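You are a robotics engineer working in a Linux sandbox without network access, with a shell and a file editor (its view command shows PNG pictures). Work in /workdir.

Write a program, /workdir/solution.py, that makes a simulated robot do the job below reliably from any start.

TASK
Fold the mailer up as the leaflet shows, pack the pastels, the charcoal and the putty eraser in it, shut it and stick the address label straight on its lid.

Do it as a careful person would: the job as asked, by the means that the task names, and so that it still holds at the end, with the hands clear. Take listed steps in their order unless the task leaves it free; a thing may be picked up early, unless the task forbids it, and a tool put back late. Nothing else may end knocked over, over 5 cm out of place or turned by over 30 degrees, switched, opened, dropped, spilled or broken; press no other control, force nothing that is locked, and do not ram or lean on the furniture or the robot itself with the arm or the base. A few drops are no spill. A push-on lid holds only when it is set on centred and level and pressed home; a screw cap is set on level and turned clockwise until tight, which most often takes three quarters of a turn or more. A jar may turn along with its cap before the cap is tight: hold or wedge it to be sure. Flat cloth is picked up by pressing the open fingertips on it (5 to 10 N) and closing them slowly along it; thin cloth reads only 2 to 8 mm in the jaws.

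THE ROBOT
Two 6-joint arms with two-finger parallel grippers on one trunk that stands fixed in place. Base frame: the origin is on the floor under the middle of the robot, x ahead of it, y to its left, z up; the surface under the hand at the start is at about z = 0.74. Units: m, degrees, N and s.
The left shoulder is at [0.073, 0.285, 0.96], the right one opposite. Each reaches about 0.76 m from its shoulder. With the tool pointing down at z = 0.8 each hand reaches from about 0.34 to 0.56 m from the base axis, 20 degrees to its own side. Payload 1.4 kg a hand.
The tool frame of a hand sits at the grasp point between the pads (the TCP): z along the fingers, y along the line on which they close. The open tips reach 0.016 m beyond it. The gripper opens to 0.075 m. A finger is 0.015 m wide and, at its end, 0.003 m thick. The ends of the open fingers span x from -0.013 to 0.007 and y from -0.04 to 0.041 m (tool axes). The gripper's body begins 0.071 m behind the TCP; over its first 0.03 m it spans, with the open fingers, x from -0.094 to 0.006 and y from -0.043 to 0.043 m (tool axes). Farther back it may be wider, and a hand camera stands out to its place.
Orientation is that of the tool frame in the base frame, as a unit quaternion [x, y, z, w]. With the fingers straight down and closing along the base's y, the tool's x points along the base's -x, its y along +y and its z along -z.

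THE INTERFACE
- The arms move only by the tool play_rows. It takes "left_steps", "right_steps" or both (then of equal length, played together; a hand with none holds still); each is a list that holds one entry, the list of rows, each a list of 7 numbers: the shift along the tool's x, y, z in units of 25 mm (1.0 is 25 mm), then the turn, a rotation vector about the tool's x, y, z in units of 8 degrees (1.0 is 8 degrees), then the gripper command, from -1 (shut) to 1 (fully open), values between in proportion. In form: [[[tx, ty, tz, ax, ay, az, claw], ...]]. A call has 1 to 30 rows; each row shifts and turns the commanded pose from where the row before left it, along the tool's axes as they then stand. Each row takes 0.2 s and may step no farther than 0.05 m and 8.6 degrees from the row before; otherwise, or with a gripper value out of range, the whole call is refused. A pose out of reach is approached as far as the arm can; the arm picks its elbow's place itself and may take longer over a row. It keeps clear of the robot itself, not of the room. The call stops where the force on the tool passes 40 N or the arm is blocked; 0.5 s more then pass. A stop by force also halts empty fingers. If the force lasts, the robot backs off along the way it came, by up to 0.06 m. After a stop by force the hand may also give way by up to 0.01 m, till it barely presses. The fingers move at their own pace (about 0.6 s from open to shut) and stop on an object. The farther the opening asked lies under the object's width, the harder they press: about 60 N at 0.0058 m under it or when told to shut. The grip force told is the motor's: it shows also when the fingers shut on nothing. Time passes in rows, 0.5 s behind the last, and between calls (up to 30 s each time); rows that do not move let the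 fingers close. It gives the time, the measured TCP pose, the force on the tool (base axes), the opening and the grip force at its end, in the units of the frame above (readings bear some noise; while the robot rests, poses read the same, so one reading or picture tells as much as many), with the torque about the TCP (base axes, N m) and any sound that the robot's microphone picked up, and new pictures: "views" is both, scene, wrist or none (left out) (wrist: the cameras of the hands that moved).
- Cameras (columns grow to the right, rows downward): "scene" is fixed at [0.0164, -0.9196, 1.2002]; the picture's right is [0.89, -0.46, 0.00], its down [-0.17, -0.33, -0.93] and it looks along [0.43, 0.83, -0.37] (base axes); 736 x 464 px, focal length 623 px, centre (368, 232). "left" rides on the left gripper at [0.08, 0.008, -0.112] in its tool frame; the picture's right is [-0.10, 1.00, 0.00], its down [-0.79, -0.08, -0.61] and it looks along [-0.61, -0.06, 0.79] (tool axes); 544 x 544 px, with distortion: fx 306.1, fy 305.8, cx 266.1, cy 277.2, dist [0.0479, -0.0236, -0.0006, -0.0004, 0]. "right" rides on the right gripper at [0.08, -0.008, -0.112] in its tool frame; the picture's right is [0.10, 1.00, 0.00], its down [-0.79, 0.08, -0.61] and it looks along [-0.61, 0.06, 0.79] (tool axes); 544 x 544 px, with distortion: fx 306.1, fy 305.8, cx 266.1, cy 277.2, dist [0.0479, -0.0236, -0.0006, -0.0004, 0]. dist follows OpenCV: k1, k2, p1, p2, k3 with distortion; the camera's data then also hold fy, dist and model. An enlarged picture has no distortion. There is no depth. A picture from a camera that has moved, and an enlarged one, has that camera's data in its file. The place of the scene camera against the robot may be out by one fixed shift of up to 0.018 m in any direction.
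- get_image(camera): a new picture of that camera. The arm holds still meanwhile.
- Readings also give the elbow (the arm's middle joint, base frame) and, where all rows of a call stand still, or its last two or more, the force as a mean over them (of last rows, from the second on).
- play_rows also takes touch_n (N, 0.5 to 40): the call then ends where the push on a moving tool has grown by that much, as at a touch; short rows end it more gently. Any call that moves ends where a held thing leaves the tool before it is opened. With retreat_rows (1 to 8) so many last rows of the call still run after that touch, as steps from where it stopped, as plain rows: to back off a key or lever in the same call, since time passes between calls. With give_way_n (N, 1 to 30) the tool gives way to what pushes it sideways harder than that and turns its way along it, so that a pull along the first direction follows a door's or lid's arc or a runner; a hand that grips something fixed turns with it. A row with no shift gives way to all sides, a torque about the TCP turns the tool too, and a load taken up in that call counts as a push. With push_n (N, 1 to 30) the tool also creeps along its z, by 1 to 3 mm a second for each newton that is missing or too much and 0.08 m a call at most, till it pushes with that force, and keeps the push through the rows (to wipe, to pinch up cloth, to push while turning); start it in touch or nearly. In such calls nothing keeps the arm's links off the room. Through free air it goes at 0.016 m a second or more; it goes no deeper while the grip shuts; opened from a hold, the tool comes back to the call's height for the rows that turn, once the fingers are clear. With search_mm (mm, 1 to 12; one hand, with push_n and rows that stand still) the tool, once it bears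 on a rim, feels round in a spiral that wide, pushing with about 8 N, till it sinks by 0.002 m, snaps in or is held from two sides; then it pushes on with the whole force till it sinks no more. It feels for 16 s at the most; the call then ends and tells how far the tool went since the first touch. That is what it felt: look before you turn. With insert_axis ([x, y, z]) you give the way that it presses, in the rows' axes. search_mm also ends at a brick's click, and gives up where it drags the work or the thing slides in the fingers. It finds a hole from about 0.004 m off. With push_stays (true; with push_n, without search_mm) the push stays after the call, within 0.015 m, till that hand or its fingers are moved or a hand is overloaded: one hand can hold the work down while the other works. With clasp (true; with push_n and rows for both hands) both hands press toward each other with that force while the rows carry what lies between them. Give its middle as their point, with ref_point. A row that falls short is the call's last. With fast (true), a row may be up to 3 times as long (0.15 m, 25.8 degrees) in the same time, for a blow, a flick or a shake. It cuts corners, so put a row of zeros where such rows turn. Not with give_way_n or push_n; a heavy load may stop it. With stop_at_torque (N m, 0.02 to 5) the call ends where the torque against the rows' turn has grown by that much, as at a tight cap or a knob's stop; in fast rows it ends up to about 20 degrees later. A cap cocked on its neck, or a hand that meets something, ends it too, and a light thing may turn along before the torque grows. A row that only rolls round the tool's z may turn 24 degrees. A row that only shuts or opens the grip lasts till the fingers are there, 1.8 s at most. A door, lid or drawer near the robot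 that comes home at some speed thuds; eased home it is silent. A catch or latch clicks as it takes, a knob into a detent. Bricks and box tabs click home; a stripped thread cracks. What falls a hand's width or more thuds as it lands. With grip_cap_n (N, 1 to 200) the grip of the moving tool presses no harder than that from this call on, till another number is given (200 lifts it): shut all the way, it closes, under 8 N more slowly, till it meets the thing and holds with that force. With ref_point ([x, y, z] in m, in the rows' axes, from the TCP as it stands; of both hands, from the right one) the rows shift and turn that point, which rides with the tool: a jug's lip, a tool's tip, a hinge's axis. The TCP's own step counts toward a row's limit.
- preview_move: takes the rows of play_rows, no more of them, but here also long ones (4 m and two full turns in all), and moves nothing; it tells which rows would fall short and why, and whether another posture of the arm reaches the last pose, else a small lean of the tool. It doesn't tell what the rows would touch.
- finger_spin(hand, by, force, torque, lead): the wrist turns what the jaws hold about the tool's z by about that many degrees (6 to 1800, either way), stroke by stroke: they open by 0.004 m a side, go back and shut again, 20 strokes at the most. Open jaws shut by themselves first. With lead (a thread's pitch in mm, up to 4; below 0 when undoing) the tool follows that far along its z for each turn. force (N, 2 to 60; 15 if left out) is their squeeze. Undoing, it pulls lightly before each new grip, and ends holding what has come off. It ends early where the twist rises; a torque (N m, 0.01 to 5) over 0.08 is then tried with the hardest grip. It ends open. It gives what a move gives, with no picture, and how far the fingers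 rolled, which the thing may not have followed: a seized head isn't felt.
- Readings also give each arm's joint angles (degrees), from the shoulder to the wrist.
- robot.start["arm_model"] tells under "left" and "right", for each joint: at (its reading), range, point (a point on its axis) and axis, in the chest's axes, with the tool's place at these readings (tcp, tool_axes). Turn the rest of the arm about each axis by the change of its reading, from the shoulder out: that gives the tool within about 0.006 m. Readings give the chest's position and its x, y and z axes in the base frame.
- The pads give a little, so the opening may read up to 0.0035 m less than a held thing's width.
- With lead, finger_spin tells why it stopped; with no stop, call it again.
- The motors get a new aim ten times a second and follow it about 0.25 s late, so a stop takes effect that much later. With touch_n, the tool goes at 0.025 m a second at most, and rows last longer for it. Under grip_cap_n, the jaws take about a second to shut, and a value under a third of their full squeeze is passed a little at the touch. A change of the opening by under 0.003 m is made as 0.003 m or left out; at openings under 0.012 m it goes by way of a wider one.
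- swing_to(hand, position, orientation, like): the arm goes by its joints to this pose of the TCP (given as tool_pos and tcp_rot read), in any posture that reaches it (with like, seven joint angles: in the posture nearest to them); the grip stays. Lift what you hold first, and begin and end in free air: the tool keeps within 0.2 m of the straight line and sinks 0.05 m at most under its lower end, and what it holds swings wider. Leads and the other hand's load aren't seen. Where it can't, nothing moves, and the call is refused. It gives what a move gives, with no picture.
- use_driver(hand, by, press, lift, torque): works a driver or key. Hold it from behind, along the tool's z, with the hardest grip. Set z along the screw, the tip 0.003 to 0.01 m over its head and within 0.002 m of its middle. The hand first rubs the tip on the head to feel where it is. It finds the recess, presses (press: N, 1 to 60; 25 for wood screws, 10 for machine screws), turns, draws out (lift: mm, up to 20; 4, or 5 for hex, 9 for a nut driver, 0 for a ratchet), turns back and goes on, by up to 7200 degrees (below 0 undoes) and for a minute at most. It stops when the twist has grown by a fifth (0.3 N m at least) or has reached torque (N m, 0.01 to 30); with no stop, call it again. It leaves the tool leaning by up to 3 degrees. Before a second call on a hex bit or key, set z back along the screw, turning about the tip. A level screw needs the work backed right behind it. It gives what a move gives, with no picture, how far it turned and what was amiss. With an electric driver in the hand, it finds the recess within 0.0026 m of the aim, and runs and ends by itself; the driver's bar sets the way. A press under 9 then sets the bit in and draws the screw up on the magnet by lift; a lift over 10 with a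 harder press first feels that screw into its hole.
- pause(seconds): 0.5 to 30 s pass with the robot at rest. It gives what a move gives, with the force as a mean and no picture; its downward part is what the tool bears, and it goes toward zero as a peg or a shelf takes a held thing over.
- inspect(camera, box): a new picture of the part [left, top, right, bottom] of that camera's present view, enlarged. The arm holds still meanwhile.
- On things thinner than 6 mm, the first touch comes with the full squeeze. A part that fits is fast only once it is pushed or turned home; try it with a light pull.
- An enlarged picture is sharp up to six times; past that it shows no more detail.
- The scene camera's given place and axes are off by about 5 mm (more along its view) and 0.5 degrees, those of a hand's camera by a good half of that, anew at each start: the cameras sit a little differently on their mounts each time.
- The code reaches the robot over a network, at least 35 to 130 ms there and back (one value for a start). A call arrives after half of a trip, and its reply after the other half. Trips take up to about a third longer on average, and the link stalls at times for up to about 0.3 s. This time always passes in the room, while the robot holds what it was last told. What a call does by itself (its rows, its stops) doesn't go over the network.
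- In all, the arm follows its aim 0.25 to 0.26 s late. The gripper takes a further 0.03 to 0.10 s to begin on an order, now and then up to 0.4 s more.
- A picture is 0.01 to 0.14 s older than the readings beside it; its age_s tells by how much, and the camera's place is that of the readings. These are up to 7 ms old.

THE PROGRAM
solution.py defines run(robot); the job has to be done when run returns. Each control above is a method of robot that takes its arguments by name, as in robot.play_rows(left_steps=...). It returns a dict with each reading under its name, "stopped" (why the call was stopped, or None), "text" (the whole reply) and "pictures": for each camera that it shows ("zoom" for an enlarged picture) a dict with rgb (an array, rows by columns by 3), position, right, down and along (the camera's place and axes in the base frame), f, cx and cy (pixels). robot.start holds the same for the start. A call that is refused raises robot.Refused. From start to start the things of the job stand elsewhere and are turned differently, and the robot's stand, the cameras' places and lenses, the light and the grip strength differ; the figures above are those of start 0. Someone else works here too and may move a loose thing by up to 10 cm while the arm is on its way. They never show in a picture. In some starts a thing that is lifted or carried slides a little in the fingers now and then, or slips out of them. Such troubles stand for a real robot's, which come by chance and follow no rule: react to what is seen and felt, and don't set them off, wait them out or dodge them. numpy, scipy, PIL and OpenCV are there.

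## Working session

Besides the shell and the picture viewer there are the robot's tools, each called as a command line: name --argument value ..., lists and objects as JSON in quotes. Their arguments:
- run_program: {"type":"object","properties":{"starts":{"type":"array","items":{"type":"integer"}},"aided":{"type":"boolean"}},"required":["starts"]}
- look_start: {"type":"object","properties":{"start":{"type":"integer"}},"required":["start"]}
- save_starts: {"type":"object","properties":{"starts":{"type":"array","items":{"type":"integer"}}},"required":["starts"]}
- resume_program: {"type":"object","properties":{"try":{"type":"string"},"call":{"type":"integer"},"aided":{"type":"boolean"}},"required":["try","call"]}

Start 0 reads:
t: 0.0
left_tool_pos: [0.2745, -0.0032, 0.9571]
left_tcp_rot: [0.005, 1.0, -0.003, 0.004]
left_wrist_force: [-0.7, 0.3, 0.5]
left_ft_torque: [-0.02, -0.01, -0.01]
left_finger_gap: 0.0751
left_finger_force: 0.1
left_joint angles: [49.7, 28.1, 0.0, 74.5, 76.8, 90.2, 49.1]
left_elbow: [0.1531, 0.19, 1.193]
right_tool_pos: [0.3266, -0.3015, 0.9564]
right_tcp_rot: [-0.004, 1.0, 0.003, 0.002]
right_wrist_force: [-1.0, -0.6, 0.1]
right_ft_torque: [0.0, 0.0, 0.04]
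right_finger_gap: 0.0751
right_finger_force: 0.1
right_joint angles: [-0.4, 8.4, 0.0, 100.9, 70.5, 89.7, -0.9]
right_elbow: [0.1192, -0.3001, 1.221]
chest position: [-0.0002, 0.0001, 0.9599]
chest axes: [[1.0, 0.0, 0.0], [0.0, 1.0, 0.0], [0.0, 0.0, 1.0]]
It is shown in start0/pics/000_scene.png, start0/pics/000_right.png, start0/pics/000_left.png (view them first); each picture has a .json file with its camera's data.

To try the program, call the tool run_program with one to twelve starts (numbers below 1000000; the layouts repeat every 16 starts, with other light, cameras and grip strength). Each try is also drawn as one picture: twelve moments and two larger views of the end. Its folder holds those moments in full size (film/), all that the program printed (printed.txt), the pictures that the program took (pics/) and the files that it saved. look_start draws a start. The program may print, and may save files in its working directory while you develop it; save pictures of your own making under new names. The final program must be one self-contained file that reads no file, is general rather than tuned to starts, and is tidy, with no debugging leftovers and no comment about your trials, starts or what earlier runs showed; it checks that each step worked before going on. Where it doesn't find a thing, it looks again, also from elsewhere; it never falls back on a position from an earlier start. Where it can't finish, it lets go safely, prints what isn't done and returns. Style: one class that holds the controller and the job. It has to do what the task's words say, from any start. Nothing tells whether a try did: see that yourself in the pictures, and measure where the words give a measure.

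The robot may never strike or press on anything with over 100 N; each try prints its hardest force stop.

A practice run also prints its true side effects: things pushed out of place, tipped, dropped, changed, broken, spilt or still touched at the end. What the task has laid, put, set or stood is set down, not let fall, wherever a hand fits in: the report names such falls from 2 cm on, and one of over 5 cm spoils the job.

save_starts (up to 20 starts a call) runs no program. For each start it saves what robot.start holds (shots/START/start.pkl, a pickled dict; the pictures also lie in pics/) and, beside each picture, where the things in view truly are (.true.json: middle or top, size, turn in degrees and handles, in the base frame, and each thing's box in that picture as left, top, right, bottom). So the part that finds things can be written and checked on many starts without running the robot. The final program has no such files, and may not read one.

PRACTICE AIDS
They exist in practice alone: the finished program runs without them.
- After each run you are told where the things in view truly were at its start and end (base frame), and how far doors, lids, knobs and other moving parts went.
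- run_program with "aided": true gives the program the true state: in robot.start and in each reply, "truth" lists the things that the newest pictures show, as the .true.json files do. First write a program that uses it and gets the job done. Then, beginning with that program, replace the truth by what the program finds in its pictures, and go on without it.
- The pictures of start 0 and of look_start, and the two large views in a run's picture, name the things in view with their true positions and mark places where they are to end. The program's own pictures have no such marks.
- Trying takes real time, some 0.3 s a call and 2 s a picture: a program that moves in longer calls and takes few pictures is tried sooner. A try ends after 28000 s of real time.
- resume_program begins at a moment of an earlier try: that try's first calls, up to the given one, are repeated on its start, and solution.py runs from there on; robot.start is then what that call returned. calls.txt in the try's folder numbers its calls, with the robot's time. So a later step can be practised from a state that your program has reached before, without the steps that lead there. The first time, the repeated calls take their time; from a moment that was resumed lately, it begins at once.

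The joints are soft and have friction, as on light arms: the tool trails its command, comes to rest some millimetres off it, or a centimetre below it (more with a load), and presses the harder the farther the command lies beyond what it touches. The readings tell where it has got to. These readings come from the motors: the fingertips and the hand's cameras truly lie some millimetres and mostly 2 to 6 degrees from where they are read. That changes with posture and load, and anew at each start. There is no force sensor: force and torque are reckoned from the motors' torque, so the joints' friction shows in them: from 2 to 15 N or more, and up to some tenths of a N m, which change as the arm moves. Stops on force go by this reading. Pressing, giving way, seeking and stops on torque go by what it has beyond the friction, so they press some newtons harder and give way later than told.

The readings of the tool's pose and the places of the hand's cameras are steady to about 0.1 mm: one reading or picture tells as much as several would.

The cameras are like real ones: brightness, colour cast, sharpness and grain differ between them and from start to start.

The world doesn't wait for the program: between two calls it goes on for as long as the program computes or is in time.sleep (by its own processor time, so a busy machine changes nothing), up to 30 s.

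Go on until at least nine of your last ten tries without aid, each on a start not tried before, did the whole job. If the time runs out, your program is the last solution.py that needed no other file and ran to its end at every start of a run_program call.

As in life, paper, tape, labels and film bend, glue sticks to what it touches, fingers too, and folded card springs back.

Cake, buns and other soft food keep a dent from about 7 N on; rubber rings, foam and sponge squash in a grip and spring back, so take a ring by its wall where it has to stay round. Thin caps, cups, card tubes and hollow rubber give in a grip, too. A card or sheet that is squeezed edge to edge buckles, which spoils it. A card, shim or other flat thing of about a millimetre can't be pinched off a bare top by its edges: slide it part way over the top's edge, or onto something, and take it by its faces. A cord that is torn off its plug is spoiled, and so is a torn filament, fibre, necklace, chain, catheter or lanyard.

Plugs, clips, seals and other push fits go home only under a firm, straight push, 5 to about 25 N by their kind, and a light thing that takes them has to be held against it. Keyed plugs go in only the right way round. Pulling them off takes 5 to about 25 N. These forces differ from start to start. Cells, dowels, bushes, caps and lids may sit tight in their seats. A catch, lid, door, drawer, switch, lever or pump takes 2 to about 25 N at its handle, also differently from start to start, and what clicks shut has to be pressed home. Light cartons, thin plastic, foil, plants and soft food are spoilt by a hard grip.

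```bash
cd /workdir; ls -laR . | head -50; cat start0/pics/*.json; nproc; free -g; python3 --version
```

```text
.:
total 16
drwxr-xr-x  4 agent agent 4096 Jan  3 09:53 .
drwxr-xr-x 22 root  root  4096 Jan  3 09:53 ..
drwxr-xr-x  2 agent agent 4096 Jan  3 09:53 pics
drwxr-xr-x  3 agent agent 4096 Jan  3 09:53 start0

./pics:
total 8
drwxr-xr-x 2 agent agent 4096 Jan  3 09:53 .
drwxr-xr-x 4 agent agent 4096 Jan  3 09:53 ..

./start0:
total 12
drwxr-xr-x 3 agent agent 4096 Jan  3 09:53 .
drwxr-xr-x 4 agent agent 4096 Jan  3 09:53 ..
drwxr-xr-x 2 agent agent 4096 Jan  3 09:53 pics

./start0/pics:
total 1256
drwxr-xr-x 2 agent agent   4096 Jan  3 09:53 .
drwxr-xr-x 3 agent agent   4096 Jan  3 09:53 ..
-rw-r--r-- 1 agent agent    280 Jan  1  1970 000_left.json
-rw-r--r-- 1 agent agent 377991 Jan  1  1970 000_left.png
-rw-r--r-- 1 agent agent    274 Jan  1  1970 000_right.json
-rw-r--r-- 1 agent agent 408745 Jan  1  1970 000_right.png
-rw-r--r-- 1 agent agent    198 Jan  1  1970 000_scene.json
-rw-r--r-- 1 agent agent 472328 Jan  1  1970 000_scene.png
{"position": [0.1939, 0.0053, 1.0686], "right": [0.1078, 0.9941, -0.0038], "down": [0.7805, -0.0823, 0.6197], "along": [0.6158, -0.0698, -0.7848], "f": 306.1, "cx": 266.1, "cy": 277.2, "fy": 305.8, "dist": [0.0479, -0.0236, -0.0006, -0.0004, 0], "model": "radial", "age_s": 0.042}{"position": [0.247, -0.31, 1.069], "right": [-0.1057, 0.9944, 0.0056], "down": [0.7837, 0.0798, 0.616], "along": [0.6121, 0.0695, -0.7877], "f": 306.1, "cx": 266.1, "cy": 277.2, "fy": 305.8, "dist": [0.0479, -0.0236, -0.0006, -0.0004, 0], "model": "radial", "age_s": 0.023}{"position": [0.0164, -0.9196, 1.2002], "right": [0.8893, -0.4573, 0.0], "down": [-0.168, -0.3267, -0.9301], "along": [0.4253, 0.8271, -0.3673], "f": 623.4, "cx": 368.0, "cy": 232.0, "age_s":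 0.045}2
               total        used        free      shared  buff/cache   available
Mem:               3           0           3           0           0           3
Swap:              0           0           0
Python 3.13.15
```

View /workdir/start0/pics/000_scene.png

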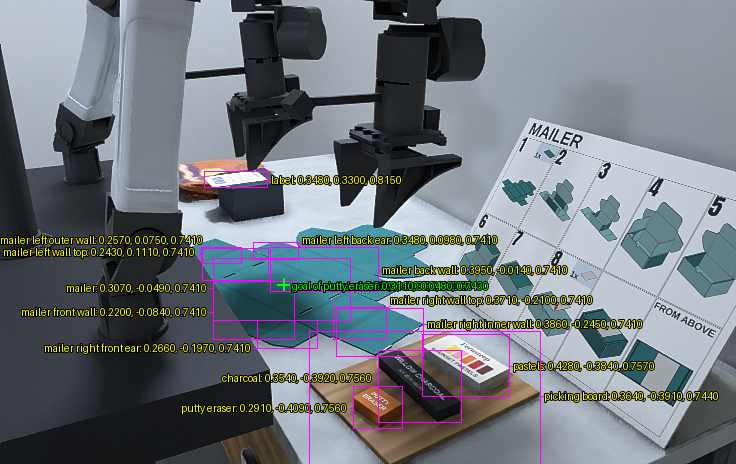

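View /workdir/start0/pics/000_right.png

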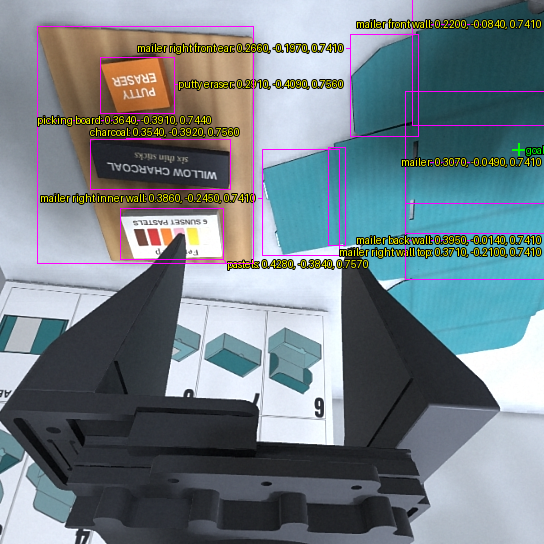

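View /workdir/start0/pics/000_left.png

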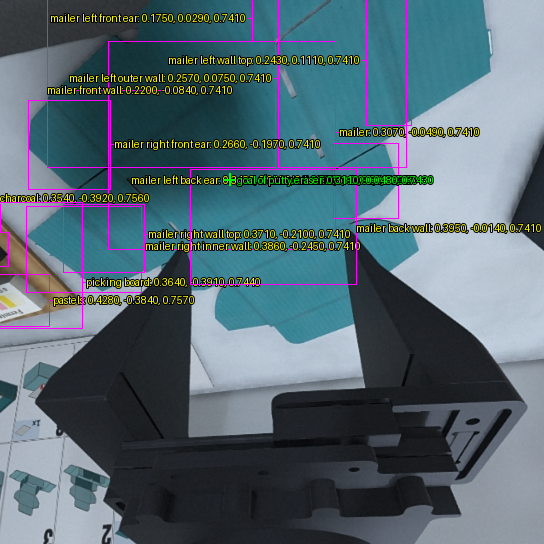

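save_starts --starts '[0,1,2,3,4,5,6,7,8,9,10,11,12,13,14,15]'

```text
shots/0: start.pkl, pics/000_scene.true.json, pics/000_right.true.json, pics/000_left.true.json
shots/1: start.pkl, pics/000_scene.true.json, pics/000_right.true.json, pics/000_left.true.json
shots/2: start.pkl, pics/000_scene.true.json, pics/000_right.true.json, pics/000_left.true.json
shots/3: start.pkl, pics/000_scene.true.json, pics/000_right.true.json, pics/000_left.true.json
shots/4: start.pkl, pics/000_scene.true.json, pics/000_right.true.json, pics/000_left.true.json
shots/5: start.pkl, pics/000_scene.true.json, pics/000_right.true.json, pics/000_left.true.json
shots/6: start.pkl, pics/000_scene.true.json, pics/000_right.true.json, pics/000_left.true.json
shots/7: start.pkl, pics/000_scene.true.json, pics/000_right.true.json, pics/000_left.true.json
shots/8: start.pkl, pics/000_scene.true.json, pics/000_right.true.json, pics/000_left.true.json
shots/9: start.pkl, pics/000_scene.true.json, pics/000_right.true.json, pics/000_left.true.json
shots/10: start.pkl, pics/000_scene.true.json, pics/000_right.true.json, pics/000_left.true.json
shots/11: start.pkl, pics/000_scene.true.json, pics/000_right.true.json, pics/000_left.true.json
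shots/12: start.pkl, pics/000_scene.true.json, pics/000_right.true.json, pics/000_left.true.json
shots/13: start.pkl, pics/000_scene.true.json, pics/000_right.true.json, pics/000_left.true.json
shots/14: start.pkl, pics/000_scene.true.json, pics/000_right.true.json, pics/000_left.true.json
shots/15: start.pkl, pics/000_scene.true.json, pics/000_right.true.json, pics/000_left.true.json
```

```bash
cd /workdir; ls shots/0 shots/0/pics; cat shots/0/pics/000_scene.true.json; echo; python3 -c "
import pickle
s=pickle.load(open('shots/0/start.pkl','rb'))
for k,v in s.items():
    if k=='pictures':
        for c,p in v.items(): print(c,{a:(b if a!='rgb' else b.shape) for a,b in p.items()})
    else: print(k,':',v)
"; pip list 2>/dev/null
```

```text
shots/0:
pics
start.pkl

shots/0/pics:
000_left.json
000_left.png
000_left.true.json
000_right.json
000_right.png
000_right.true.json
000_scene.json
000_scene.png
000_scene.true.json
{"time_s": 0.0, "things": [{"name": "mailer", "centre": [0.307, -0.049, 0.741], "size": [0.196, 0.118, 0.003], "yaw": -68.0, "tilt": 0, "foot_top_z": [0.74, 0.743], "box": [213, 258, 350, 320]}, {"name": "pastels", "centre": [0.428, -0.384, 0.757], "size": [0.1, 0.052, 0.018], "yaw": -81.0, "tilt": 0, "foot_top_z": [0.748, 0.766], "box": [422, 334, 509, 396]}, {"name": "mailer inside", "top": [0.311, -0.048, 0.743], "size": [0.152, 0.091], "yaw": -68.0}, {"name": "charcoal", "centre": [0.354, -0.392, 0.756], "size": [0.125, 0.032, 0.016], "yaw": -87.0, "tilt": 0, "foot_top_z": [0.748, 0.764], "box": [378, 350, 461, 422]}, {"name": "putty eraser", "centre": [0.291, -0.409, 0.756], "size": [0.046, 0.034, 0.016], "yaw": -76.0, "tilt": 0, "foot_top_z": [0.748, 0.764], "box": [353, 386, 402, 428]}, {"name": "label", "centre": [0.348, 0.33, 0.815], "size":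 [0.076, 0.114, 0.0], "yaw": -90.0, "tilt": 0, "foot_top_z": [0.814, 0.816], "box": [204, 171, 267, 187]}, {"name": "mailer left outer wall", "centre": [0.257, 0.075, 0.741], "moves": "turns", "axis": [0.93, 0.37, 0.0], "pivot": [0.271, 0.042, 0.741], "now": -0.0, "shut_open": [90.0, 0.0], "box": [202, 248, 268, 280]}, {"name": "mailer right inner wall", "centre": [0.386, -0.245, 0.741], "handles": [[0.396, -0.271, 0.741]], "moves": "turns", "axis": [-0.93, -0.37, 0.0], "pivot": [0.373, -0.213, 0.741], "now": 0.0, "shut_open": [90.0, 0.0], "box": [336, 308, 423, 356]}, {"name": "mailer front wall", "centre": [0.22, -0.084, 0.741], "moves": "turns", "axis": [-0.37, 0.93, 0.0], "pivot": [0.252, -0.071, 0.741], "now": 0.0, "shut_open": [90.0, 0.0], "box": [213, 281, 294, 339]}, {"name": "picking board", "centre": [0.364, -0.391, 0.744], "size": [0.17, 0.22, 0.008], "yaw": -84.0, "tilt": 0, "foot_top_z": [0.74, 0.748], "box": [309, 331, 540, 464]}, {"name": "mailer left front ear", "centre": [0.175, 0.029, 0.741], "handles": [[0.171, 0.049, 0.741]], "moves": "turns", "axis": [0.93, 0.37, 0.0], "pivot": [0.183, 0.003, 0.741], "now": -0.0, "shut_open": [90.0, 0.0]}, {"name": "mailer right wall top", "centre": [0.371, -0.21, 0.741], "moves": "turns", "axis": [-0.93, -0.37, 0.0], "pivot": [0.37, -0.206, 0.741], "now": 0.0, "shut_open": [90.0, 0.0], "box": [333, 307, 386, 339]}, {"name": "mailer back wall", "centre": [0.395, -0.014, 0.741], "moves": "turns", "axis": [0.37, -0.93, 0.0], "pivot": [0.362, -0.027, 0.741], "now": -0.0, "shut_open": [90.0, 0.0], "box": [270, 247, 378, 291]}, {"name": "mailer left wall top", "centre": [0.243, 0.111, 0.741], "moves": "turns", "axis": [0.93, 0.37, 0.0], "pivot": [0.244, 0.108, 0.741], "now": 0.0, "shut_open": [90.0, 0.0], "box": [201, 247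, 241, 263]}, {"name": "mailer right front ear", "centre": [0.266, -0.197, 0.741], "handles": [[0.277, -0.214, 0.741]], "moves": "turns", "axis": [-0.93, -0.37, 0.0], "pivot": [0.254, -0.173, 0.741], "now": -0.0, "shut_open": [90.0, 0.0], "box": [257, 320, 317, 348]}, {"name": "mailer left back ear", "centre": [0.348, 0.098, 0.741], "handles": [[0.337, 0.116, 0.741]], "moves": "turns", "axis": [0.93, 0.37, 0.0], "pivot": [0.36, 0.074, 0.741], "now": 0.0, "shut_open": [90.0, 0.0], "box": [253, 242, 298, 259]}]}
stopped : None
text : t: 0.0
left_tool_pos: [0.2745, -0.0032, 0.9571]
left_tcp_rot: [0.005, 1.0, -0.003, 0.004]
left_wrist_force: [-0.7, 0.3, 0.5]
left_ft_torque: [-0.02, -0.01, -0.01]
left_finger_gap: 0.0751
left_finger_force: 0.1
left_joint angles: [49.7, 28.1, 0.0, 74.5, 76.8, 90.2, 49.1]
left_elbow: [0.1531, 0.19, 1.193]
right_tool_pos: [0.3266, -0.3015, 0.9564]
right_tcp_rot: [-0.004, 1.0, 0.003, 0.002]
right_wrist_force: [-1.0, -0.6, 0.1]
right_ft_torque: [0.0, 0.0, 0.04]
right_finger_gap: 0.0751
right_finger_force: 0.1
right_joint angles: [-0.4, 8.4, 0.0, 100.9, 70.5, 89.7, -0.9]
right_elbow: [0.1192, -0.3001, 1.221]
chest position: [-0.0002, 0.0001, 0.9599]
chest axes: [[1.0, 0.0, 0.0], [0.0, 1.0, 0.0], [0.0, 0.0, 1.0]]
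t : 0.0
left_tool_pos : [0.2745, -0.0032, 0.9571]
left_tcp_rot : [0.005, 1.0, -0.003, 0.004]
left_wrist_force : [-0.7, 0.3, 0.5]
left_ft_torque : [-0.02, -0.01, -0.01]
left_finger_gap : 0.0751
left_finger_force : 0.1
left_joint angles : [49.7, 28.1, 0.0, 74.5, 76.8, 90.2, 49.1]
left_elbow : [0.1531, 0.19, 1.193]
right_tool_pos : [0.3266, -0.3015, 0.9564]
right_tcp_rot : [-0.004, 1.0, 0.003, 0.002]
right_wrist_force : [-1.0, -0.6, 0.1]
right_ft_torque : [0.0, 0.0, 0.04]
right_finger_gap : 0.0751
right_finger_force : 0.1
right_joint angles : [-0.4, 8.4, 0.0, 100.9, 70.5, 89.7, -0.9]
right_elbow : [0.1192, -0.3001, 1.221]
chest position : [-0.0002, 0.0001, 0.9599]
chest axes : [[1.0, 0.0, 0.0], [0.0, 1.0, 0.0], [0.0, 0.0, 1.0]]
scene {'position': array([ 0.0164, -0.9196,  1.2002]), 'right': array([ 0.8893, -0.4573,  0.    ]), 'down': array([-0.168 , -0.3267, -0.9301]), 'along': array([ 0.4253,  0.8271, -0.3673]), 'f': 623.4, 'cx': 368.0, 'cy': 232.0, 'age_s': 0.045, 'rgb': (464, 736, 3)}
right {'position': array([ 0.247, -0.31 ,  1.069]), 'right': array([-0.1057,  0.9944,  0.0056]), 'down': array([0.7837, 0.0798, 0.616 ]), 'along': array([ 0.6121,  0.0695, -0.7877]), 'f': 306.1, 'cx': 266.1, 'cy': 277.2, 'fy': 305.8, 'dist': array([ 0.0479, -0.0236, -0.0006, -0.0004,  0.    ]), 'model': 'radial', 'age_s': 0.023, 'rgb': (544, 544, 3)}
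left {'position': array([0.1939, 0.0053, 1.0686]), 'right': array([ 0.1078,  0.9941, -0.0038]), 'down': array([ 0.7805, -0.0823,  0.6197]), 'along': array([ 0.6158, -0.0698, -0.7848]), 'f': 306.1, 'cx': 266.1, 'cy': 277.2, 'fy': 305.8, 'dist': array([ 0.0479, -0.0236, -0.0006, -0.0004,  0.    ]), 'model': 'radial', 'age_s': 0.042, 'rgb': (544, 544, 3)}
arm_model : {'left': {'at': [49.67, 28.1, 0.0, 74.54, 76.8, 90.21, 49.11], 'range': [[-148.0, 173.0], [-88.0, 118.0], [0.0, 0.0], [2.0, 175.0], [-88.0, 88.0], [2.0, 178.0], [-118.0, 118.0]], 'point': [[0.06, 0.3, -0.0409], [0.0729, 0.2847, 0.0], [0.0729, 0.2847, 0.0], [0.1534, 0.1899, 0.2329], [0.3166, -0.0023, 0.2378], [0.3427, -0.033, 0.1642], [0.3174, -0.003, 0.1285]], 'axis': [[0.0, 0.0, -1.0], [0.7624, 0.6471, 0.0], [0.0, 0.0, 0.0], [0.7624, 0.6471, 0.0], [0.7624, 0.6471, 0.0], [0.6471, -0.7623, 0.0097], [-0.0091, 0.005, 0.9999]], 'slides': [False, False, False, False, False, False, False], 'tcp': [0.2746, -0.0033, -0.0029], 'tool_axes': [[-0.9999, 0.0098, -0.0091], [0.0099, 0.9999, -0.0049], [0.0091, -0.005, -0.9999]]}, 'right': {'at': [-0.41, 8.4, 0.0, 100.88, 70.48, 89.67, -0.89], 'range': [[-148.0, 173.0], [-88.0, 118.0], [0.0, 0.0], [2.0, 175.0], [-88.0, 88.0], [2.0, 178.0], [-118.0, 118.0]], 'point': [[0.06, -0.3, -0.0409], [0.08, -0.3001, 0.0], [0.08, -0.3001, 0.0], [0.1186, -0.3004, 0.2612], [0.3696, -0.3022, 0.2369], [0.4094, -0.3025, 0.1631], [0.3701, -0.302, 0.1276]], 'axis': [[0.0, 0.0, 1.0], [0.0072, 1.0, 0.0], [0.0, 0.0, 0.0], [0.0072, 1.0, 0.0], [0.0072, 1.0, 0.0], [-1.0, 0.0072, -0.0042], [0.0042, 0.0057, -1.0]], 'slides': [False, False, False, False, False, False, False], 'tcp': [0.3266, -0.3017, -0.0036], 'tool_axes': [[-1.0, -0.0084, -0.0043], [-0.0084, 0.9999, 0.0056], [0.0042, 0.0057, -1.0]]}}
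```

```bash
cd /workdir; python3 - <<'E'
import json,glob
for s in range(16):
    th={}
    for c in ['scene','left','right']:
        for t in json.load(open(f'shots/{s}/pics/000_{c}.true.json'))['things']:
            th.setdefault(t['name'],t)
    print('---',s)
    for n,t in th.items():
        if 'moves' in t and s>0: continue
        print('  ',n,{k:v for k,v in t.items() if k not in('name','box')})
E
python3 -c "
import numpy,scipy,cv2,PIL;print(numpy.__version__,scipy.__version__,cv2.__version__,PIL.__version__)
import importlib
for m in ['matplotlib','mujoco','sklearn','skimage','torch','numba']:
    try: importlib.import_module(m);print(m,'ok')
    except Exception as e: print(m,'no')
"
```

```text
--- 0
   mailer {'centre': [0.307, -0.049, 0.741], 'size': [0.196, 0.118, 0.003], 'yaw': -68.0, 'tilt': 0, 'foot_top_z': [0.74, 0.743]}
   pastels {'centre': [0.428, -0.384, 0.757], 'size': [0.1, 0.052, 0.018], 'yaw': -81.0, 'tilt': 0, 'foot_top_z': [0.748, 0.766]}
   mailer inside {'top': [0.311, -0.048, 0.743], 'size': [0.152, 0.091], 'yaw': -68.0}
   charcoal {'centre': [0.354, -0.392, 0.756], 'size': [0.125, 0.032, 0.016], 'yaw': -87.0, 'tilt': 0, 'foot_top_z': [0.748, 0.764]}
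   putty eraser {'centre': [0.291, -0.409, 0.756], 'size': [0.046, 0.034, 0.016], 'yaw': -76.0, 'tilt': 0, 'foot_top_z': [0.748, 0.764]}
   label {'centre': [0.348, 0.33, 0.815], 'size': [0.076, 0.114, 0.0], 'yaw': -90.0, 'tilt': 0, 'foot_top_z': [0.814, 0.816]}
   mailer left outer wall {'centre': [0.257, 0.075, 0.741], 'moves': 'turns', 'axis': [0.93, 0.37, 0.0], 'pivot': [0.271, 0.042, 0.741], 'now': -0.0, 'shut_open': [90.0, 0.0]}
   mailer right inner wall {'centre': [0.386, -0.245, 0.741], 'handles': [[0.396, -0.271, 0.741]], 'moves': 'turns', 'axis': [-0.93, -0.37, 0.0], 'pivot': [0.373, -0.213, 0.741], 'now': 0.0, 'shut_open': [90.0, 0.0]}
   mailer front wall {'centre': [0.22, -0.084, 0.741], 'moves': 'turns', 'axis': [-0.37, 0.93, 0.0], 'pivot': [0.252, -0.071, 0.741], 'now': 0.0, 'shut_open': [90.0, 0.0]}
   picking board {'centre': [0.364, -0.391, 0.744], 'size': [0.17, 0.22, 0.008], 'yaw': -84.0, 'tilt': 0, 'foot_top_z': [0.74, 0.748]}
   mailer left front ear {'centre': [0.175, 0.029, 0.741], 'handles': [[0.171, 0.049, 0.741]], 'moves': 'turns', 'axis': [0.93, 0.37, 0.0], 'pivot': [0.183, 0.003, 0.741], 'now': -0.0, 'shut_open': [90.0, 0.0]}
   mailer right wall top {'centre': [0.371, -0.21, 0.741], 'moves': 'turns', 'axis': [-0.93, -0.37, 0.0], 'pivot': [0.37, -0.206, 0.741], 'now': 0.0, 'shut_open': [90.0, 0.0]}
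   mailer back wall {'centre': [0.395, -0.014, 0.741], 'moves': 'turns', 'axis': [0.37, -0.93, 0.0], 'pivot': [0.362, -0.027, 0.741], 'now': -0.0, 'shut_open': [90.0, 0.0]}
   mailer left wall top {'centre': [0.243, 0.111, 0.741], 'moves': 'turns', 'axis': [0.93, 0.37, 0.0], 'pivot': [0.244, 0.108, 0.741], 'now': 0.0, 'shut_open': [90.0, 0.0]}
   mailer right front ear {'centre': [0.266, -0.197, 0.741], 'handles': [[0.277, -0.214, 0.741]], 'moves': 'turns', 'axis': [-0.93, -0.37, 0.0], 'pivot': [0.254, -0.173, 0.741], 'now': -0.0, 'shut_open': [90.0, 0.0]}
   mailer left back ear {'centre': [0.348, 0.098, 0.741], 'handles': [[0.337, 0.116, 0.741]], 'moves': 'turns', 'axis': [0.93, 0.37, 0.0], 'pivot': [0.36, 0.074, 0.741], 'now': 0.0, 'shut_open': [90.0, 0.0]}
--- 1
   mailer {'centre': [0.401, 0.117, 0.741], 'size': [0.196, 0.118, 0.003], 'yaw': -88.0, 'tilt': 0, 'foot_top_z': [0.74, 0.743]}
   pastels {'centre': [0.435, -0.28, 0.757], 'size': [0.1, 0.052, 0.018], 'yaw': -111.0, 'tilt': 0, 'foot_top_z': [0.748, 0.766]}
   mailer inside {'top': [0.405, 0.117, 0.743], 'size': [0.152, 0.091], 'yaw': -88.0}
   charcoal {'centre': [0.366, -0.25, 0.756], 'size': [0.125, 0.032, 0.016], 'yaw': -117.0, 'tilt': 0, 'foot_top_z': [0.748, 0.764]}
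   putty eraser {'centre': [0.304, -0.233, 0.756], 'size': [0.046, 0.034, 0.016], 'yaw': -106.0, 'tilt': 0, 'foot_top_z': [0.748, 0.764]}
   label {'centre': [0.348, 0.48, 0.815], 'size': [0.076, 0.114, 0.0], 'yaw': -90.0, 'tilt': 0, 'foot_top_z': [0.814, 0.816]}
   picking board {'centre': [0.376, -0.254, 0.744], 'size': [0.17, 0.22, 0.008], 'yaw': -114.0, 'tilt': 0, 'foot_top_z': [0.74, 0.748]}
--- 2
   mailer {'centre': [0.336, -0.048, 0.741], 'size': [0.196, 0.118, 0.003], 'yaw': -62.0, 'tilt': 0, 'foot_top_z': [0.74, 0.743]}
   pastels {'centre': [0.386, -0.415, 0.757], 'size': [0.1, 0.052, 0.018], 'yaw': -84.0, 'tilt': 0, 'foot_top_z': [0.748, 0.766]}
   mailer inside {'top': [0.34, -0.046, 0.743], 'size': [0.152, 0.091], 'yaw': -62.0}
   charcoal {'centre': [0.311, -0.418, 0.756], 'size': [0.125, 0.032, 0.016], 'yaw': -90.0, 'tilt': 0, 'foot_top_z': [0.748, 0.764]}
   putty eraser {'centre': [0.248, -0.431, 0.756], 'size': [0.046, 0.034, 0.016], 'yaw': -79.0, 'tilt': 0, 'foot_top_z': [0.748, 0.764]}
   label {'centre': [0.348, 0.28, 0.815], 'size': [0.076, 0.114, 0.0], 'yaw': -90.0, 'tilt': 0, 'foot_top_z': [0.814, 0.816]}
   picking board {'centre': [0.321, -0.418, 0.744], 'size': [0.17, 0.22, 0.008], 'yaw': -87.0, 'tilt': 0, 'foot_top_z': [0.74, 0.748]}
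--- 3
   mailer {'centre': [0.345, 0.098, 0.741], 'size': [0.196, 0.118, 0.003], 'yaw': -106.0, 'tilt': 0, 'foot_top_z': [0.74, 0.743]}
   pastels {'centre': [0.501, -0.347, 0.757], 'size': [0.1, 0.052, 0.018], 'yaw': -96.0, 'tilt': 0, 'foot_top_z': [0.748, 0.766]}
   mailer inside {'top': [0.349, 0.097, 0.743], 'size': [0.152, 0.091], 'yaw': -106.0}
   charcoal {'centre': [0.427, -0.336, 0.756], 'size': [0.125, 0.032, 0.016], 'yaw': -102.0, 'tilt': 0, 'foot_top_z': [0.748, 0.764]}
   putty eraser {'centre': [0.362, -0.336, 0.756], 'size': [0.046, 0.034, 0.016], 'yaw': -91.0, 'tilt': 0, 'foot_top_z': [0.748, 0.764]}
   label {'centre': [0.398, 0.43, 0.815], 'size': [0.076, 0.114, 0.0], 'yaw': -90.0, 'tilt': 0, 'foot_top_z': [0.814, 0.816]}
   picking board {'centre': [0.437, -0.337, 0.744], 'size': [0.17, 0.22, 0.008], 'yaw': -99.0, 'tilt': 0, 'foot_top_z': [0.74, 0.748]}
--- 4
   mailer {'centre': [0.277, 0.12, 0.741], 'size': [0.196, 0.118, 0.003], 'yaw': -95.0, 'tilt': 0, 'foot_top_z': [0.74, 0.743]}
   pastels {'centre': [0.418, -0.348, 0.757], 'size': [0.1, 0.052, 0.018], 'yaw': -107.0, 'tilt': 0, 'foot_top_z': [0.748, 0.766]}
   mailer inside {'top': [0.281, 0.12, 0.743], 'size': [0.152, 0.091], 'yaw': -95.0}
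   charcoal {'centre': [0.347, -0.323, 0.756], 'size': [0.125, 0.032, 0.016], 'yaw': -113.0, 'tilt': 0, 'foot_top_z': [0.748, 0.764]}
   putty eraser {'centre': [0.283, -0.311, 0.756], 'size': [0.046, 0.034, 0.016], 'yaw': -102.0, 'tilt': 0, 'foot_top_z': [0.748, 0.764]}
   label {'centre': [0.348, 0.43, 0.815], 'size': [0.076, 0.114, 0.0], 'yaw': -90.0, 'tilt': 0, 'foot_top_z': [0.814, 0.816]}
   picking board {'centre': [0.356, -0.326, 0.744], 'size': [0.17, 0.22, 0.008], 'yaw': -110.0, 'tilt': 0, 'foot_top_z': [0.74, 0.748]}
--- 5
   mailer {'centre': [0.252, 0.032, 0.741], 'size': [0.196, 0.118, 0.003], 'yaw': -72.0, 'tilt': 0, 'foot_top_z': [0.74, 0.743]}
   pastels {'centre': [0.391, -0.285, 0.757], 'size': [0.1, 0.052, 0.018], 'yaw': -67.0, 'tilt': 0, 'foot_top_z': [0.748, 0.766]}
   mailer inside {'top': [0.256, 0.033, 0.743], 'size': [0.152, 0.091], 'yaw': -72.0}
   charcoal {'centre': [0.32, -0.311, 0.756], 'size': [0.125, 0.032, 0.016], 'yaw': -73.0, 'tilt': 0, 'foot_top_z': [0.748, 0.764]}
   putty eraser {'centre': [0.263, -0.342, 0.756], 'size': [0.046, 0.034, 0.016], 'yaw': -62.0, 'tilt': 0, 'foot_top_z': [0.748, 0.764]}
   label {'centre': [0.298, 0.38, 0.815], 'size': [0.076, 0.114, 0.0], 'yaw': -90.0, 'tilt': 0, 'foot_top_z': [0.814, 0.816]}
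   picking board {'centre': [0.329, -0.307, 0.744], 'size': [0.17, 0.22, 0.008], 'yaw': -70.0, 'tilt': 0, 'foot_top_z': [0.74, 0.748]}
   mailer leaflet {'centre': [0.579, -0.335, 0.873], 'size': [0.42, 0.193, 0.265], 'yaw': -90.0, 'tilt': 0, 'foot_top_z': [0.74, 1.005]}
--- 6
   mailer {'centre': [0.304, 0.042, 0.741], 'size': [0.196, 0.118, 0.003], 'yaw': -73.0, 'tilt': 0, 'foot_top_z': [0.74, 0.743]}
   pastels {'centre': [0.426, -0.358, 0.757], 'size': [0.1, 0.052, 0.018], 'yaw': -91.0, 'tilt': 0, 'foot_top_z': [0.748, 0.766]}
   mailer inside {'top': [0.308, 0.043, 0.743], 'size': [0.152, 0.091], 'yaw': -73.0}
   charcoal {'centre': [0.351, -0.353, 0.756], 'size': [0.125, 0.032, 0.016], 'yaw': -97.0, 'tilt': 0, 'foot_top_z': [0.748, 0.764]}
   putty eraser {'centre': [0.286, -0.359, 0.756], 'size': [0.046, 0.034, 0.016], 'yaw': -86.0, 'tilt': 0, 'foot_top_z': [0.748, 0.764]}
   label {'centre': [0.348, 0.43, 0.815], 'size': [0.076, 0.114, 0.0], 'yaw': -90.0, 'tilt': 0, 'foot_top_z': [0.814, 0.816]}
   picking board {'centre': [0.361, -0.354, 0.744], 'size': [0.17, 0.22, 0.008], 'yaw': -94.0, 'tilt': 0, 'foot_top_z': [0.74, 0.748]}
--- 7
   mailer {'centre': [0.454, -0.063, 0.741], 'size': [0.196, 0.118, 0.003], 'yaw': -57.0, 'tilt': 0, 'foot_top_z': [0.74, 0.743]}
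   pastels {'centre': [0.541, -0.469, 0.757], 'size': [0.1, 0.052, 0.018], 'yaw': -108.0, 'tilt': 0, 'foot_top_z': [0.748, 0.766]}
   mailer inside {'top': [0.458, -0.061, 0.743], 'size': [0.152, 0.091], 'yaw': -57.0}
   charcoal {'centre': [0.471, -0.442, 0.756], 'size': [0.125, 0.032, 0.016], 'yaw': -114.0, 'tilt': 0, 'foot_top_z': [0.748, 0.764]}
   putty eraser {'centre': [0.408, -0.429, 0.756], 'size': [0.046, 0.034, 0.016], 'yaw': -103.0, 'tilt': 0, 'foot_top_z': [0.748, 0.764]}
   label {'centre': [0.448, 0.33, 0.815], 'size': [0.076, 0.114, 0.0], 'yaw': -90.0, 'tilt': 0, 'foot_top_z': [0.814, 0.816]}
   picking board {'centre': [0.48, -0.446, 0.744], 'size': [0.17, 0.22, 0.008], 'yaw': -111.0, 'tilt': 0, 'foot_top_z': [0.74, 0.748]}
   label feeder {'centre': [0.474, 0.33, 0.777], 'size': [0.12, 0.118, 0.075], 'yaw': -90.0, 'tilt': 0, 'foot_top_z': [0.74, 0.815]}
   folded orange t-shirt {'centre': [0.472, 0.535, 0.771], 'size': [0.215, 0.244, 0.021], 'yaw': -89.0, 'tilt': 0, 'foot_top_z': [0.761, 0.781]}
--- 8
   mailer {'centre': [0.415, 0.09, 0.741], 'size': [0.196, 0.118, 0.003], 'yaw': -90.0, 'tilt': 0, 'foot_top_z': [0.74, 0.743]}
   pastels {'centre': [0.46, -0.344, 0.757], 'size': [0.1, 0.052, 0.018], 'yaw': -123.0, 'tilt': 0, 'foot_top_z': [0.748, 0.766]}
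   mailer inside {'top': [0.419, 0.09, 0.743], 'size': [0.152, 0.091], 'yaw': -90.0}
   charcoal {'centre': [0.399, -0.3, 0.756], 'size': [0.125, 0.032, 0.016], 'yaw': -129.0, 'tilt': 0, 'foot_top_z': [0.748, 0.764]}
   putty eraser {'centre': [0.341, -0.271, 0.756], 'size': [0.046, 0.034, 0.016], 'yaw': -118.0, 'tilt': 0, 'foot_top_z': [0.748, 0.764]}
   label {'centre': [0.398, 0.43, 0.815], 'size': [0.076, 0.114, 0.0], 'yaw': -90.0, 'tilt': 0, 'foot_top_z': [0.814, 0.816]}
   picking board {'centre': [0.407, -0.306, 0.744], 'size': [0.17, 0.22, 0.008], 'yaw': -126.0, 'tilt': 0, 'foot_top_z': [0.74, 0.748]}
--- 9
   mailer {'centre': [0.294, 0.007, 0.741], 'size': [0.196, 0.118, 0.003], 'yaw': -96.0, 'tilt': 0, 'foot_top_z': [0.74, 0.743]}
   pastels {'centre': [0.463, -0.331, 0.757], 'size': [0.1, 0.052, 0.018], 'yaw': -86.0, 'tilt': 0, 'foot_top_z': [0.748, 0.766]}
   mailer inside {'top': [0.298, 0.006, 0.743], 'size': [0.152, 0.091], 'yaw': -96.0}
   charcoal {'centre': [0.388, -0.332, 0.756], 'size': [0.125, 0.032, 0.016], 'yaw': -92.0, 'tilt': 0, 'foot_top_z': [0.748, 0.764]}
   putty eraser {'centre': [0.325, -0.344, 0.756], 'size': [0.046, 0.034, 0.016], 'yaw': -81.0, 'tilt': 0, 'foot_top_z': [0.748, 0.764]}
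   label {'centre': [0.348, 0.38, 0.815], 'size': [0.076, 0.114, 0.0], 'yaw': -90.0, 'tilt': 0, 'foot_top_z': [0.814, 0.816]}
   picking board {'centre': [0.398, -0.332, 0.744], 'size': [0.17, 0.22, 0.008], 'yaw': -89.0, 'tilt': 0, 'foot_top_z': [0.74, 0.748]}
--- 10
   mailer {'centre': [0.3, 0.011, 0.741], 'size': [0.196, 0.118, 0.003], 'yaw': -95.0, 'tilt': 0, 'foot_top_z': [0.74, 0.743]}
   pastels {'centre': [0.39, -0.435, 0.757], 'size': [0.1, 0.052, 0.018], 'yaw': -91.0, 'tilt': 0, 'foot_top_z': [0.748, 0.766]}
   mailer inside {'top': [0.304, 0.011, 0.743], 'size': [0.152, 0.091], 'yaw': -95.0}
   charcoal {'centre': [0.315, -0.43, 0.756], 'size': [0.125, 0.032, 0.016], 'yaw': -97.0, 'tilt': 0, 'foot_top_z': [0.748, 0.764]}
   putty eraser {'centre': [0.251, -0.436, 0.756], 'size': [0.046, 0.034, 0.016], 'yaw': -86.0, 'tilt': 0, 'foot_top_z': [0.748, 0.764]}
   label {'centre': [0.298, 0.33, 0.815], 'size': [0.076, 0.114, 0.0], 'yaw': -90.0, 'tilt': 0, 'foot_top_z': [0.814, 0.816]}
--- 11
   mailer {'centre': [0.353, 0.055, 0.741], 'size': [0.196, 0.118, 0.003], 'yaw': -94.0, 'tilt': 0, 'foot_top_z': [0.74, 0.743]}
   pastels {'centre': [0.438, -0.364, 0.757], 'size': [0.1, 0.052, 0.018], 'yaw': -88.0, 'tilt': 0, 'foot_top_z': [0.748, 0.766]}
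   mailer inside {'top': [0.357, 0.055, 0.743], 'size': [0.152, 0.091], 'yaw': -94.0}
   charcoal {'centre': [0.363, -0.362, 0.756], 'size': [0.125, 0.032, 0.016], 'yaw': -94.0, 'tilt': 0, 'foot_top_z': [0.748, 0.764]}
   putty eraser {'centre': [0.299, -0.371, 0.756], 'size': [0.046, 0.034, 0.016], 'yaw': -83.0, 'tilt': 0, 'foot_top_z': [0.748, 0.764]}
   label {'centre': [0.398, 0.38, 0.815], 'size': [0.076, 0.114, 0.0], 'yaw': -90.0, 'tilt': 0, 'foot_top_z': [0.814, 0.816]}
   picking board {'centre': [0.373, -0.362, 0.744], 'size': [0.17, 0.22, 0.008], 'yaw': -91.0, 'tilt': 0, 'foot_top_z': [0.74, 0.748]}
--- 12
   mailer {'centre': [0.253, 0.022, 0.741], 'size': [0.196, 0.118, 0.003], 'yaw': -96.0, 'tilt': 0, 'foot_top_z': [0.74, 0.743]}
   pastels {'centre': [0.37, -0.406, 0.757], 'size': [0.1, 0.052, 0.018], 'yaw': -90.0, 'tilt': 0, 'foot_top_z': [0.748, 0.766]}
   mailer inside {'top': [0.257, 0.021, 0.743], 'size': [0.152, 0.091], 'yaw': -96.0}
   charcoal {'centre': [0.295, -0.401, 0.756], 'size': [0.125, 0.032, 0.016], 'yaw': -96.0, 'tilt': 0, 'foot_top_z': [0.748, 0.764]}
   putty eraser {'centre': [0.231, -0.408, 0.756], 'size': [0.046, 0.034, 0.016], 'yaw': -85.0, 'tilt': 0, 'foot_top_z': [0.748, 0.764]}
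   label {'centre': [0.298, 0.38, 0.815], 'size': [0.076, 0.114, 0.0], 'yaw': -90.0, 'tilt': 0, 'foot_top_z': [0.814, 0.816]}
   picking board {'centre': [0.305, -0.402, 0.744], 'size': [0.17, 0.22, 0.008], 'yaw': -93.0, 'tilt': 0, 'foot_top_z': [0.74, 0.748]}
--- 13
   mailer {'centre': [0.376, 0.023, 0.741], 'size': [0.196, 0.118, 0.003], 'yaw': -99.0, 'tilt': 0, 'foot_top_z': [0.74, 0.743]}
   pastels {'centre': [0.502, -0.299, 0.757], 'size': [0.1, 0.052, 0.018], 'yaw': -73.0, 'tilt': 0, 'foot_top_z': [0.748, 0.766]}
   mailer inside {'top': [0.38, 0.023, 0.743], 'size': [0.152, 0.091], 'yaw': -99.0}
   charcoal {'centre': [0.429, -0.317, 0.756], 'size': [0.125, 0.032, 0.016], 'yaw': -79.0, 'tilt': 0, 'foot_top_z': [0.748, 0.764]}
   putty eraser {'centre': [0.369, -0.342, 0.756], 'size': [0.046, 0.034, 0.016], 'yaw': -68.0, 'tilt': 0, 'foot_top_z': [0.748, 0.764]}
   label {'centre': [0.398, 0.38, 0.815], 'size': [0.076, 0.114, 0.0], 'yaw': -90.0, 'tilt': 0, 'foot_top_z': [0.814, 0.816]}
   picking board {'centre': [0.439, -0.315, 0.744], 'size': [0.17, 0.22, 0.008], 'yaw': -76.0, 'tilt': 0, 'foot_top_z': [0.74, 0.748]}
--- 14
   mailer {'centre': [0.439, 0.079, 0.741], 'size': [0.196, 0.118, 0.003], 'yaw': -71.0, 'tilt': 0, 'foot_top_z': [0.74, 0.743]}
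   pastels {'centre': [0.515, -0.298, 0.757], 'size': [0.1, 0.052, 0.018], 'yaw': -102.0, 'tilt': 0, 'foot_top_z': [0.748, 0.766]}
   mailer inside {'top': [0.443, 0.08, 0.743], 'size': [0.152, 0.091], 'yaw': -71.0}
   charcoal {'centre': [0.442, -0.278, 0.756], 'size': [0.125, 0.032, 0.016], 'yaw': -108.0, 'tilt': 0, 'foot_top_z': [0.748, 0.764]}
   putty eraser {'centre': [0.378, -0.271, 0.756], 'size': [0.046, 0.034, 0.016], 'yaw': -97.0, 'tilt': 0, 'foot_top_z': [0.748, 0.764]}
   label {'centre': [0.448, 0.43, 0.815], 'size': [0.076, 0.114, 0.0], 'yaw': -90.0, 'tilt': 0, 'foot_top_z': [0.814, 0.816]}
   picking board {'centre': [0.452, -0.281, 0.744], 'size': [0.17, 0.22, 0.008], 'yaw': -105.0, 'tilt': 0, 'foot_top_z': [0.74, 0.748]}
--- 15
   mailer {'centre': [0.332, 0.062, 0.741], 'size': [0.196, 0.118, 0.003], 'yaw': -100.0, 'tilt': 0, 'foot_top_z': [0.74, 0.743]}
   pastels {'centre': [0.384, -0.338, 0.757], 'size': [0.1, 0.052, 0.018], 'yaw': -84.0, 'tilt': 0, 'foot_top_z': [0.748, 0.766]}
   mailer inside {'top': [0.336, 0.062, 0.743], 'size': [0.152, 0.091], 'yaw': -100.0}
   charcoal {'centre': [0.309, -0.342, 0.756], 'size': [0.125, 0.032, 0.016], 'yaw': -90.0, 'tilt': 0, 'foot_top_z': [0.748, 0.764]}
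   putty eraser {'centre': [0.245, -0.356, 0.756], 'size': [0.046, 0.034, 0.016], 'yaw': -79.0, 'tilt': 0, 'foot_top_z': [0.748, 0.764]}
   label {'centre': [0.298, 0.38, 0.815], 'size': [0.076, 0.114, 0.0], 'yaw': -90.0, 'tilt': 0, 'foot_top_z': [0.814, 0.816]}
   picking board {'centre': [0.319, -0.342, 0.744], 'size': [0.17, 0.22, 0.008], 'yaw': -87.0, 'tilt': 0, 'foot_top_z': [0.74, 0.748]}
2.3.5 1.16.1 4.12.0 12.3.0
matplotlib no
mujoco ok
sklearn no
skimage no
torch no
numba no
```

```bash
cd /workdir; mkdir -p v; python3 - <<'E'
from PIL import Image
for g in range(2):
    W=Image.new('RGB',(736*2,464*4))
    for i in range(8):
        W.paste(Image.open(f'shots/{g*8+i}/pics/000_scene.png'),((i%2)*736,(i//2)*464))
    W.save(f'v/scenes{g}.png')
E
```

```text
(no output)
```

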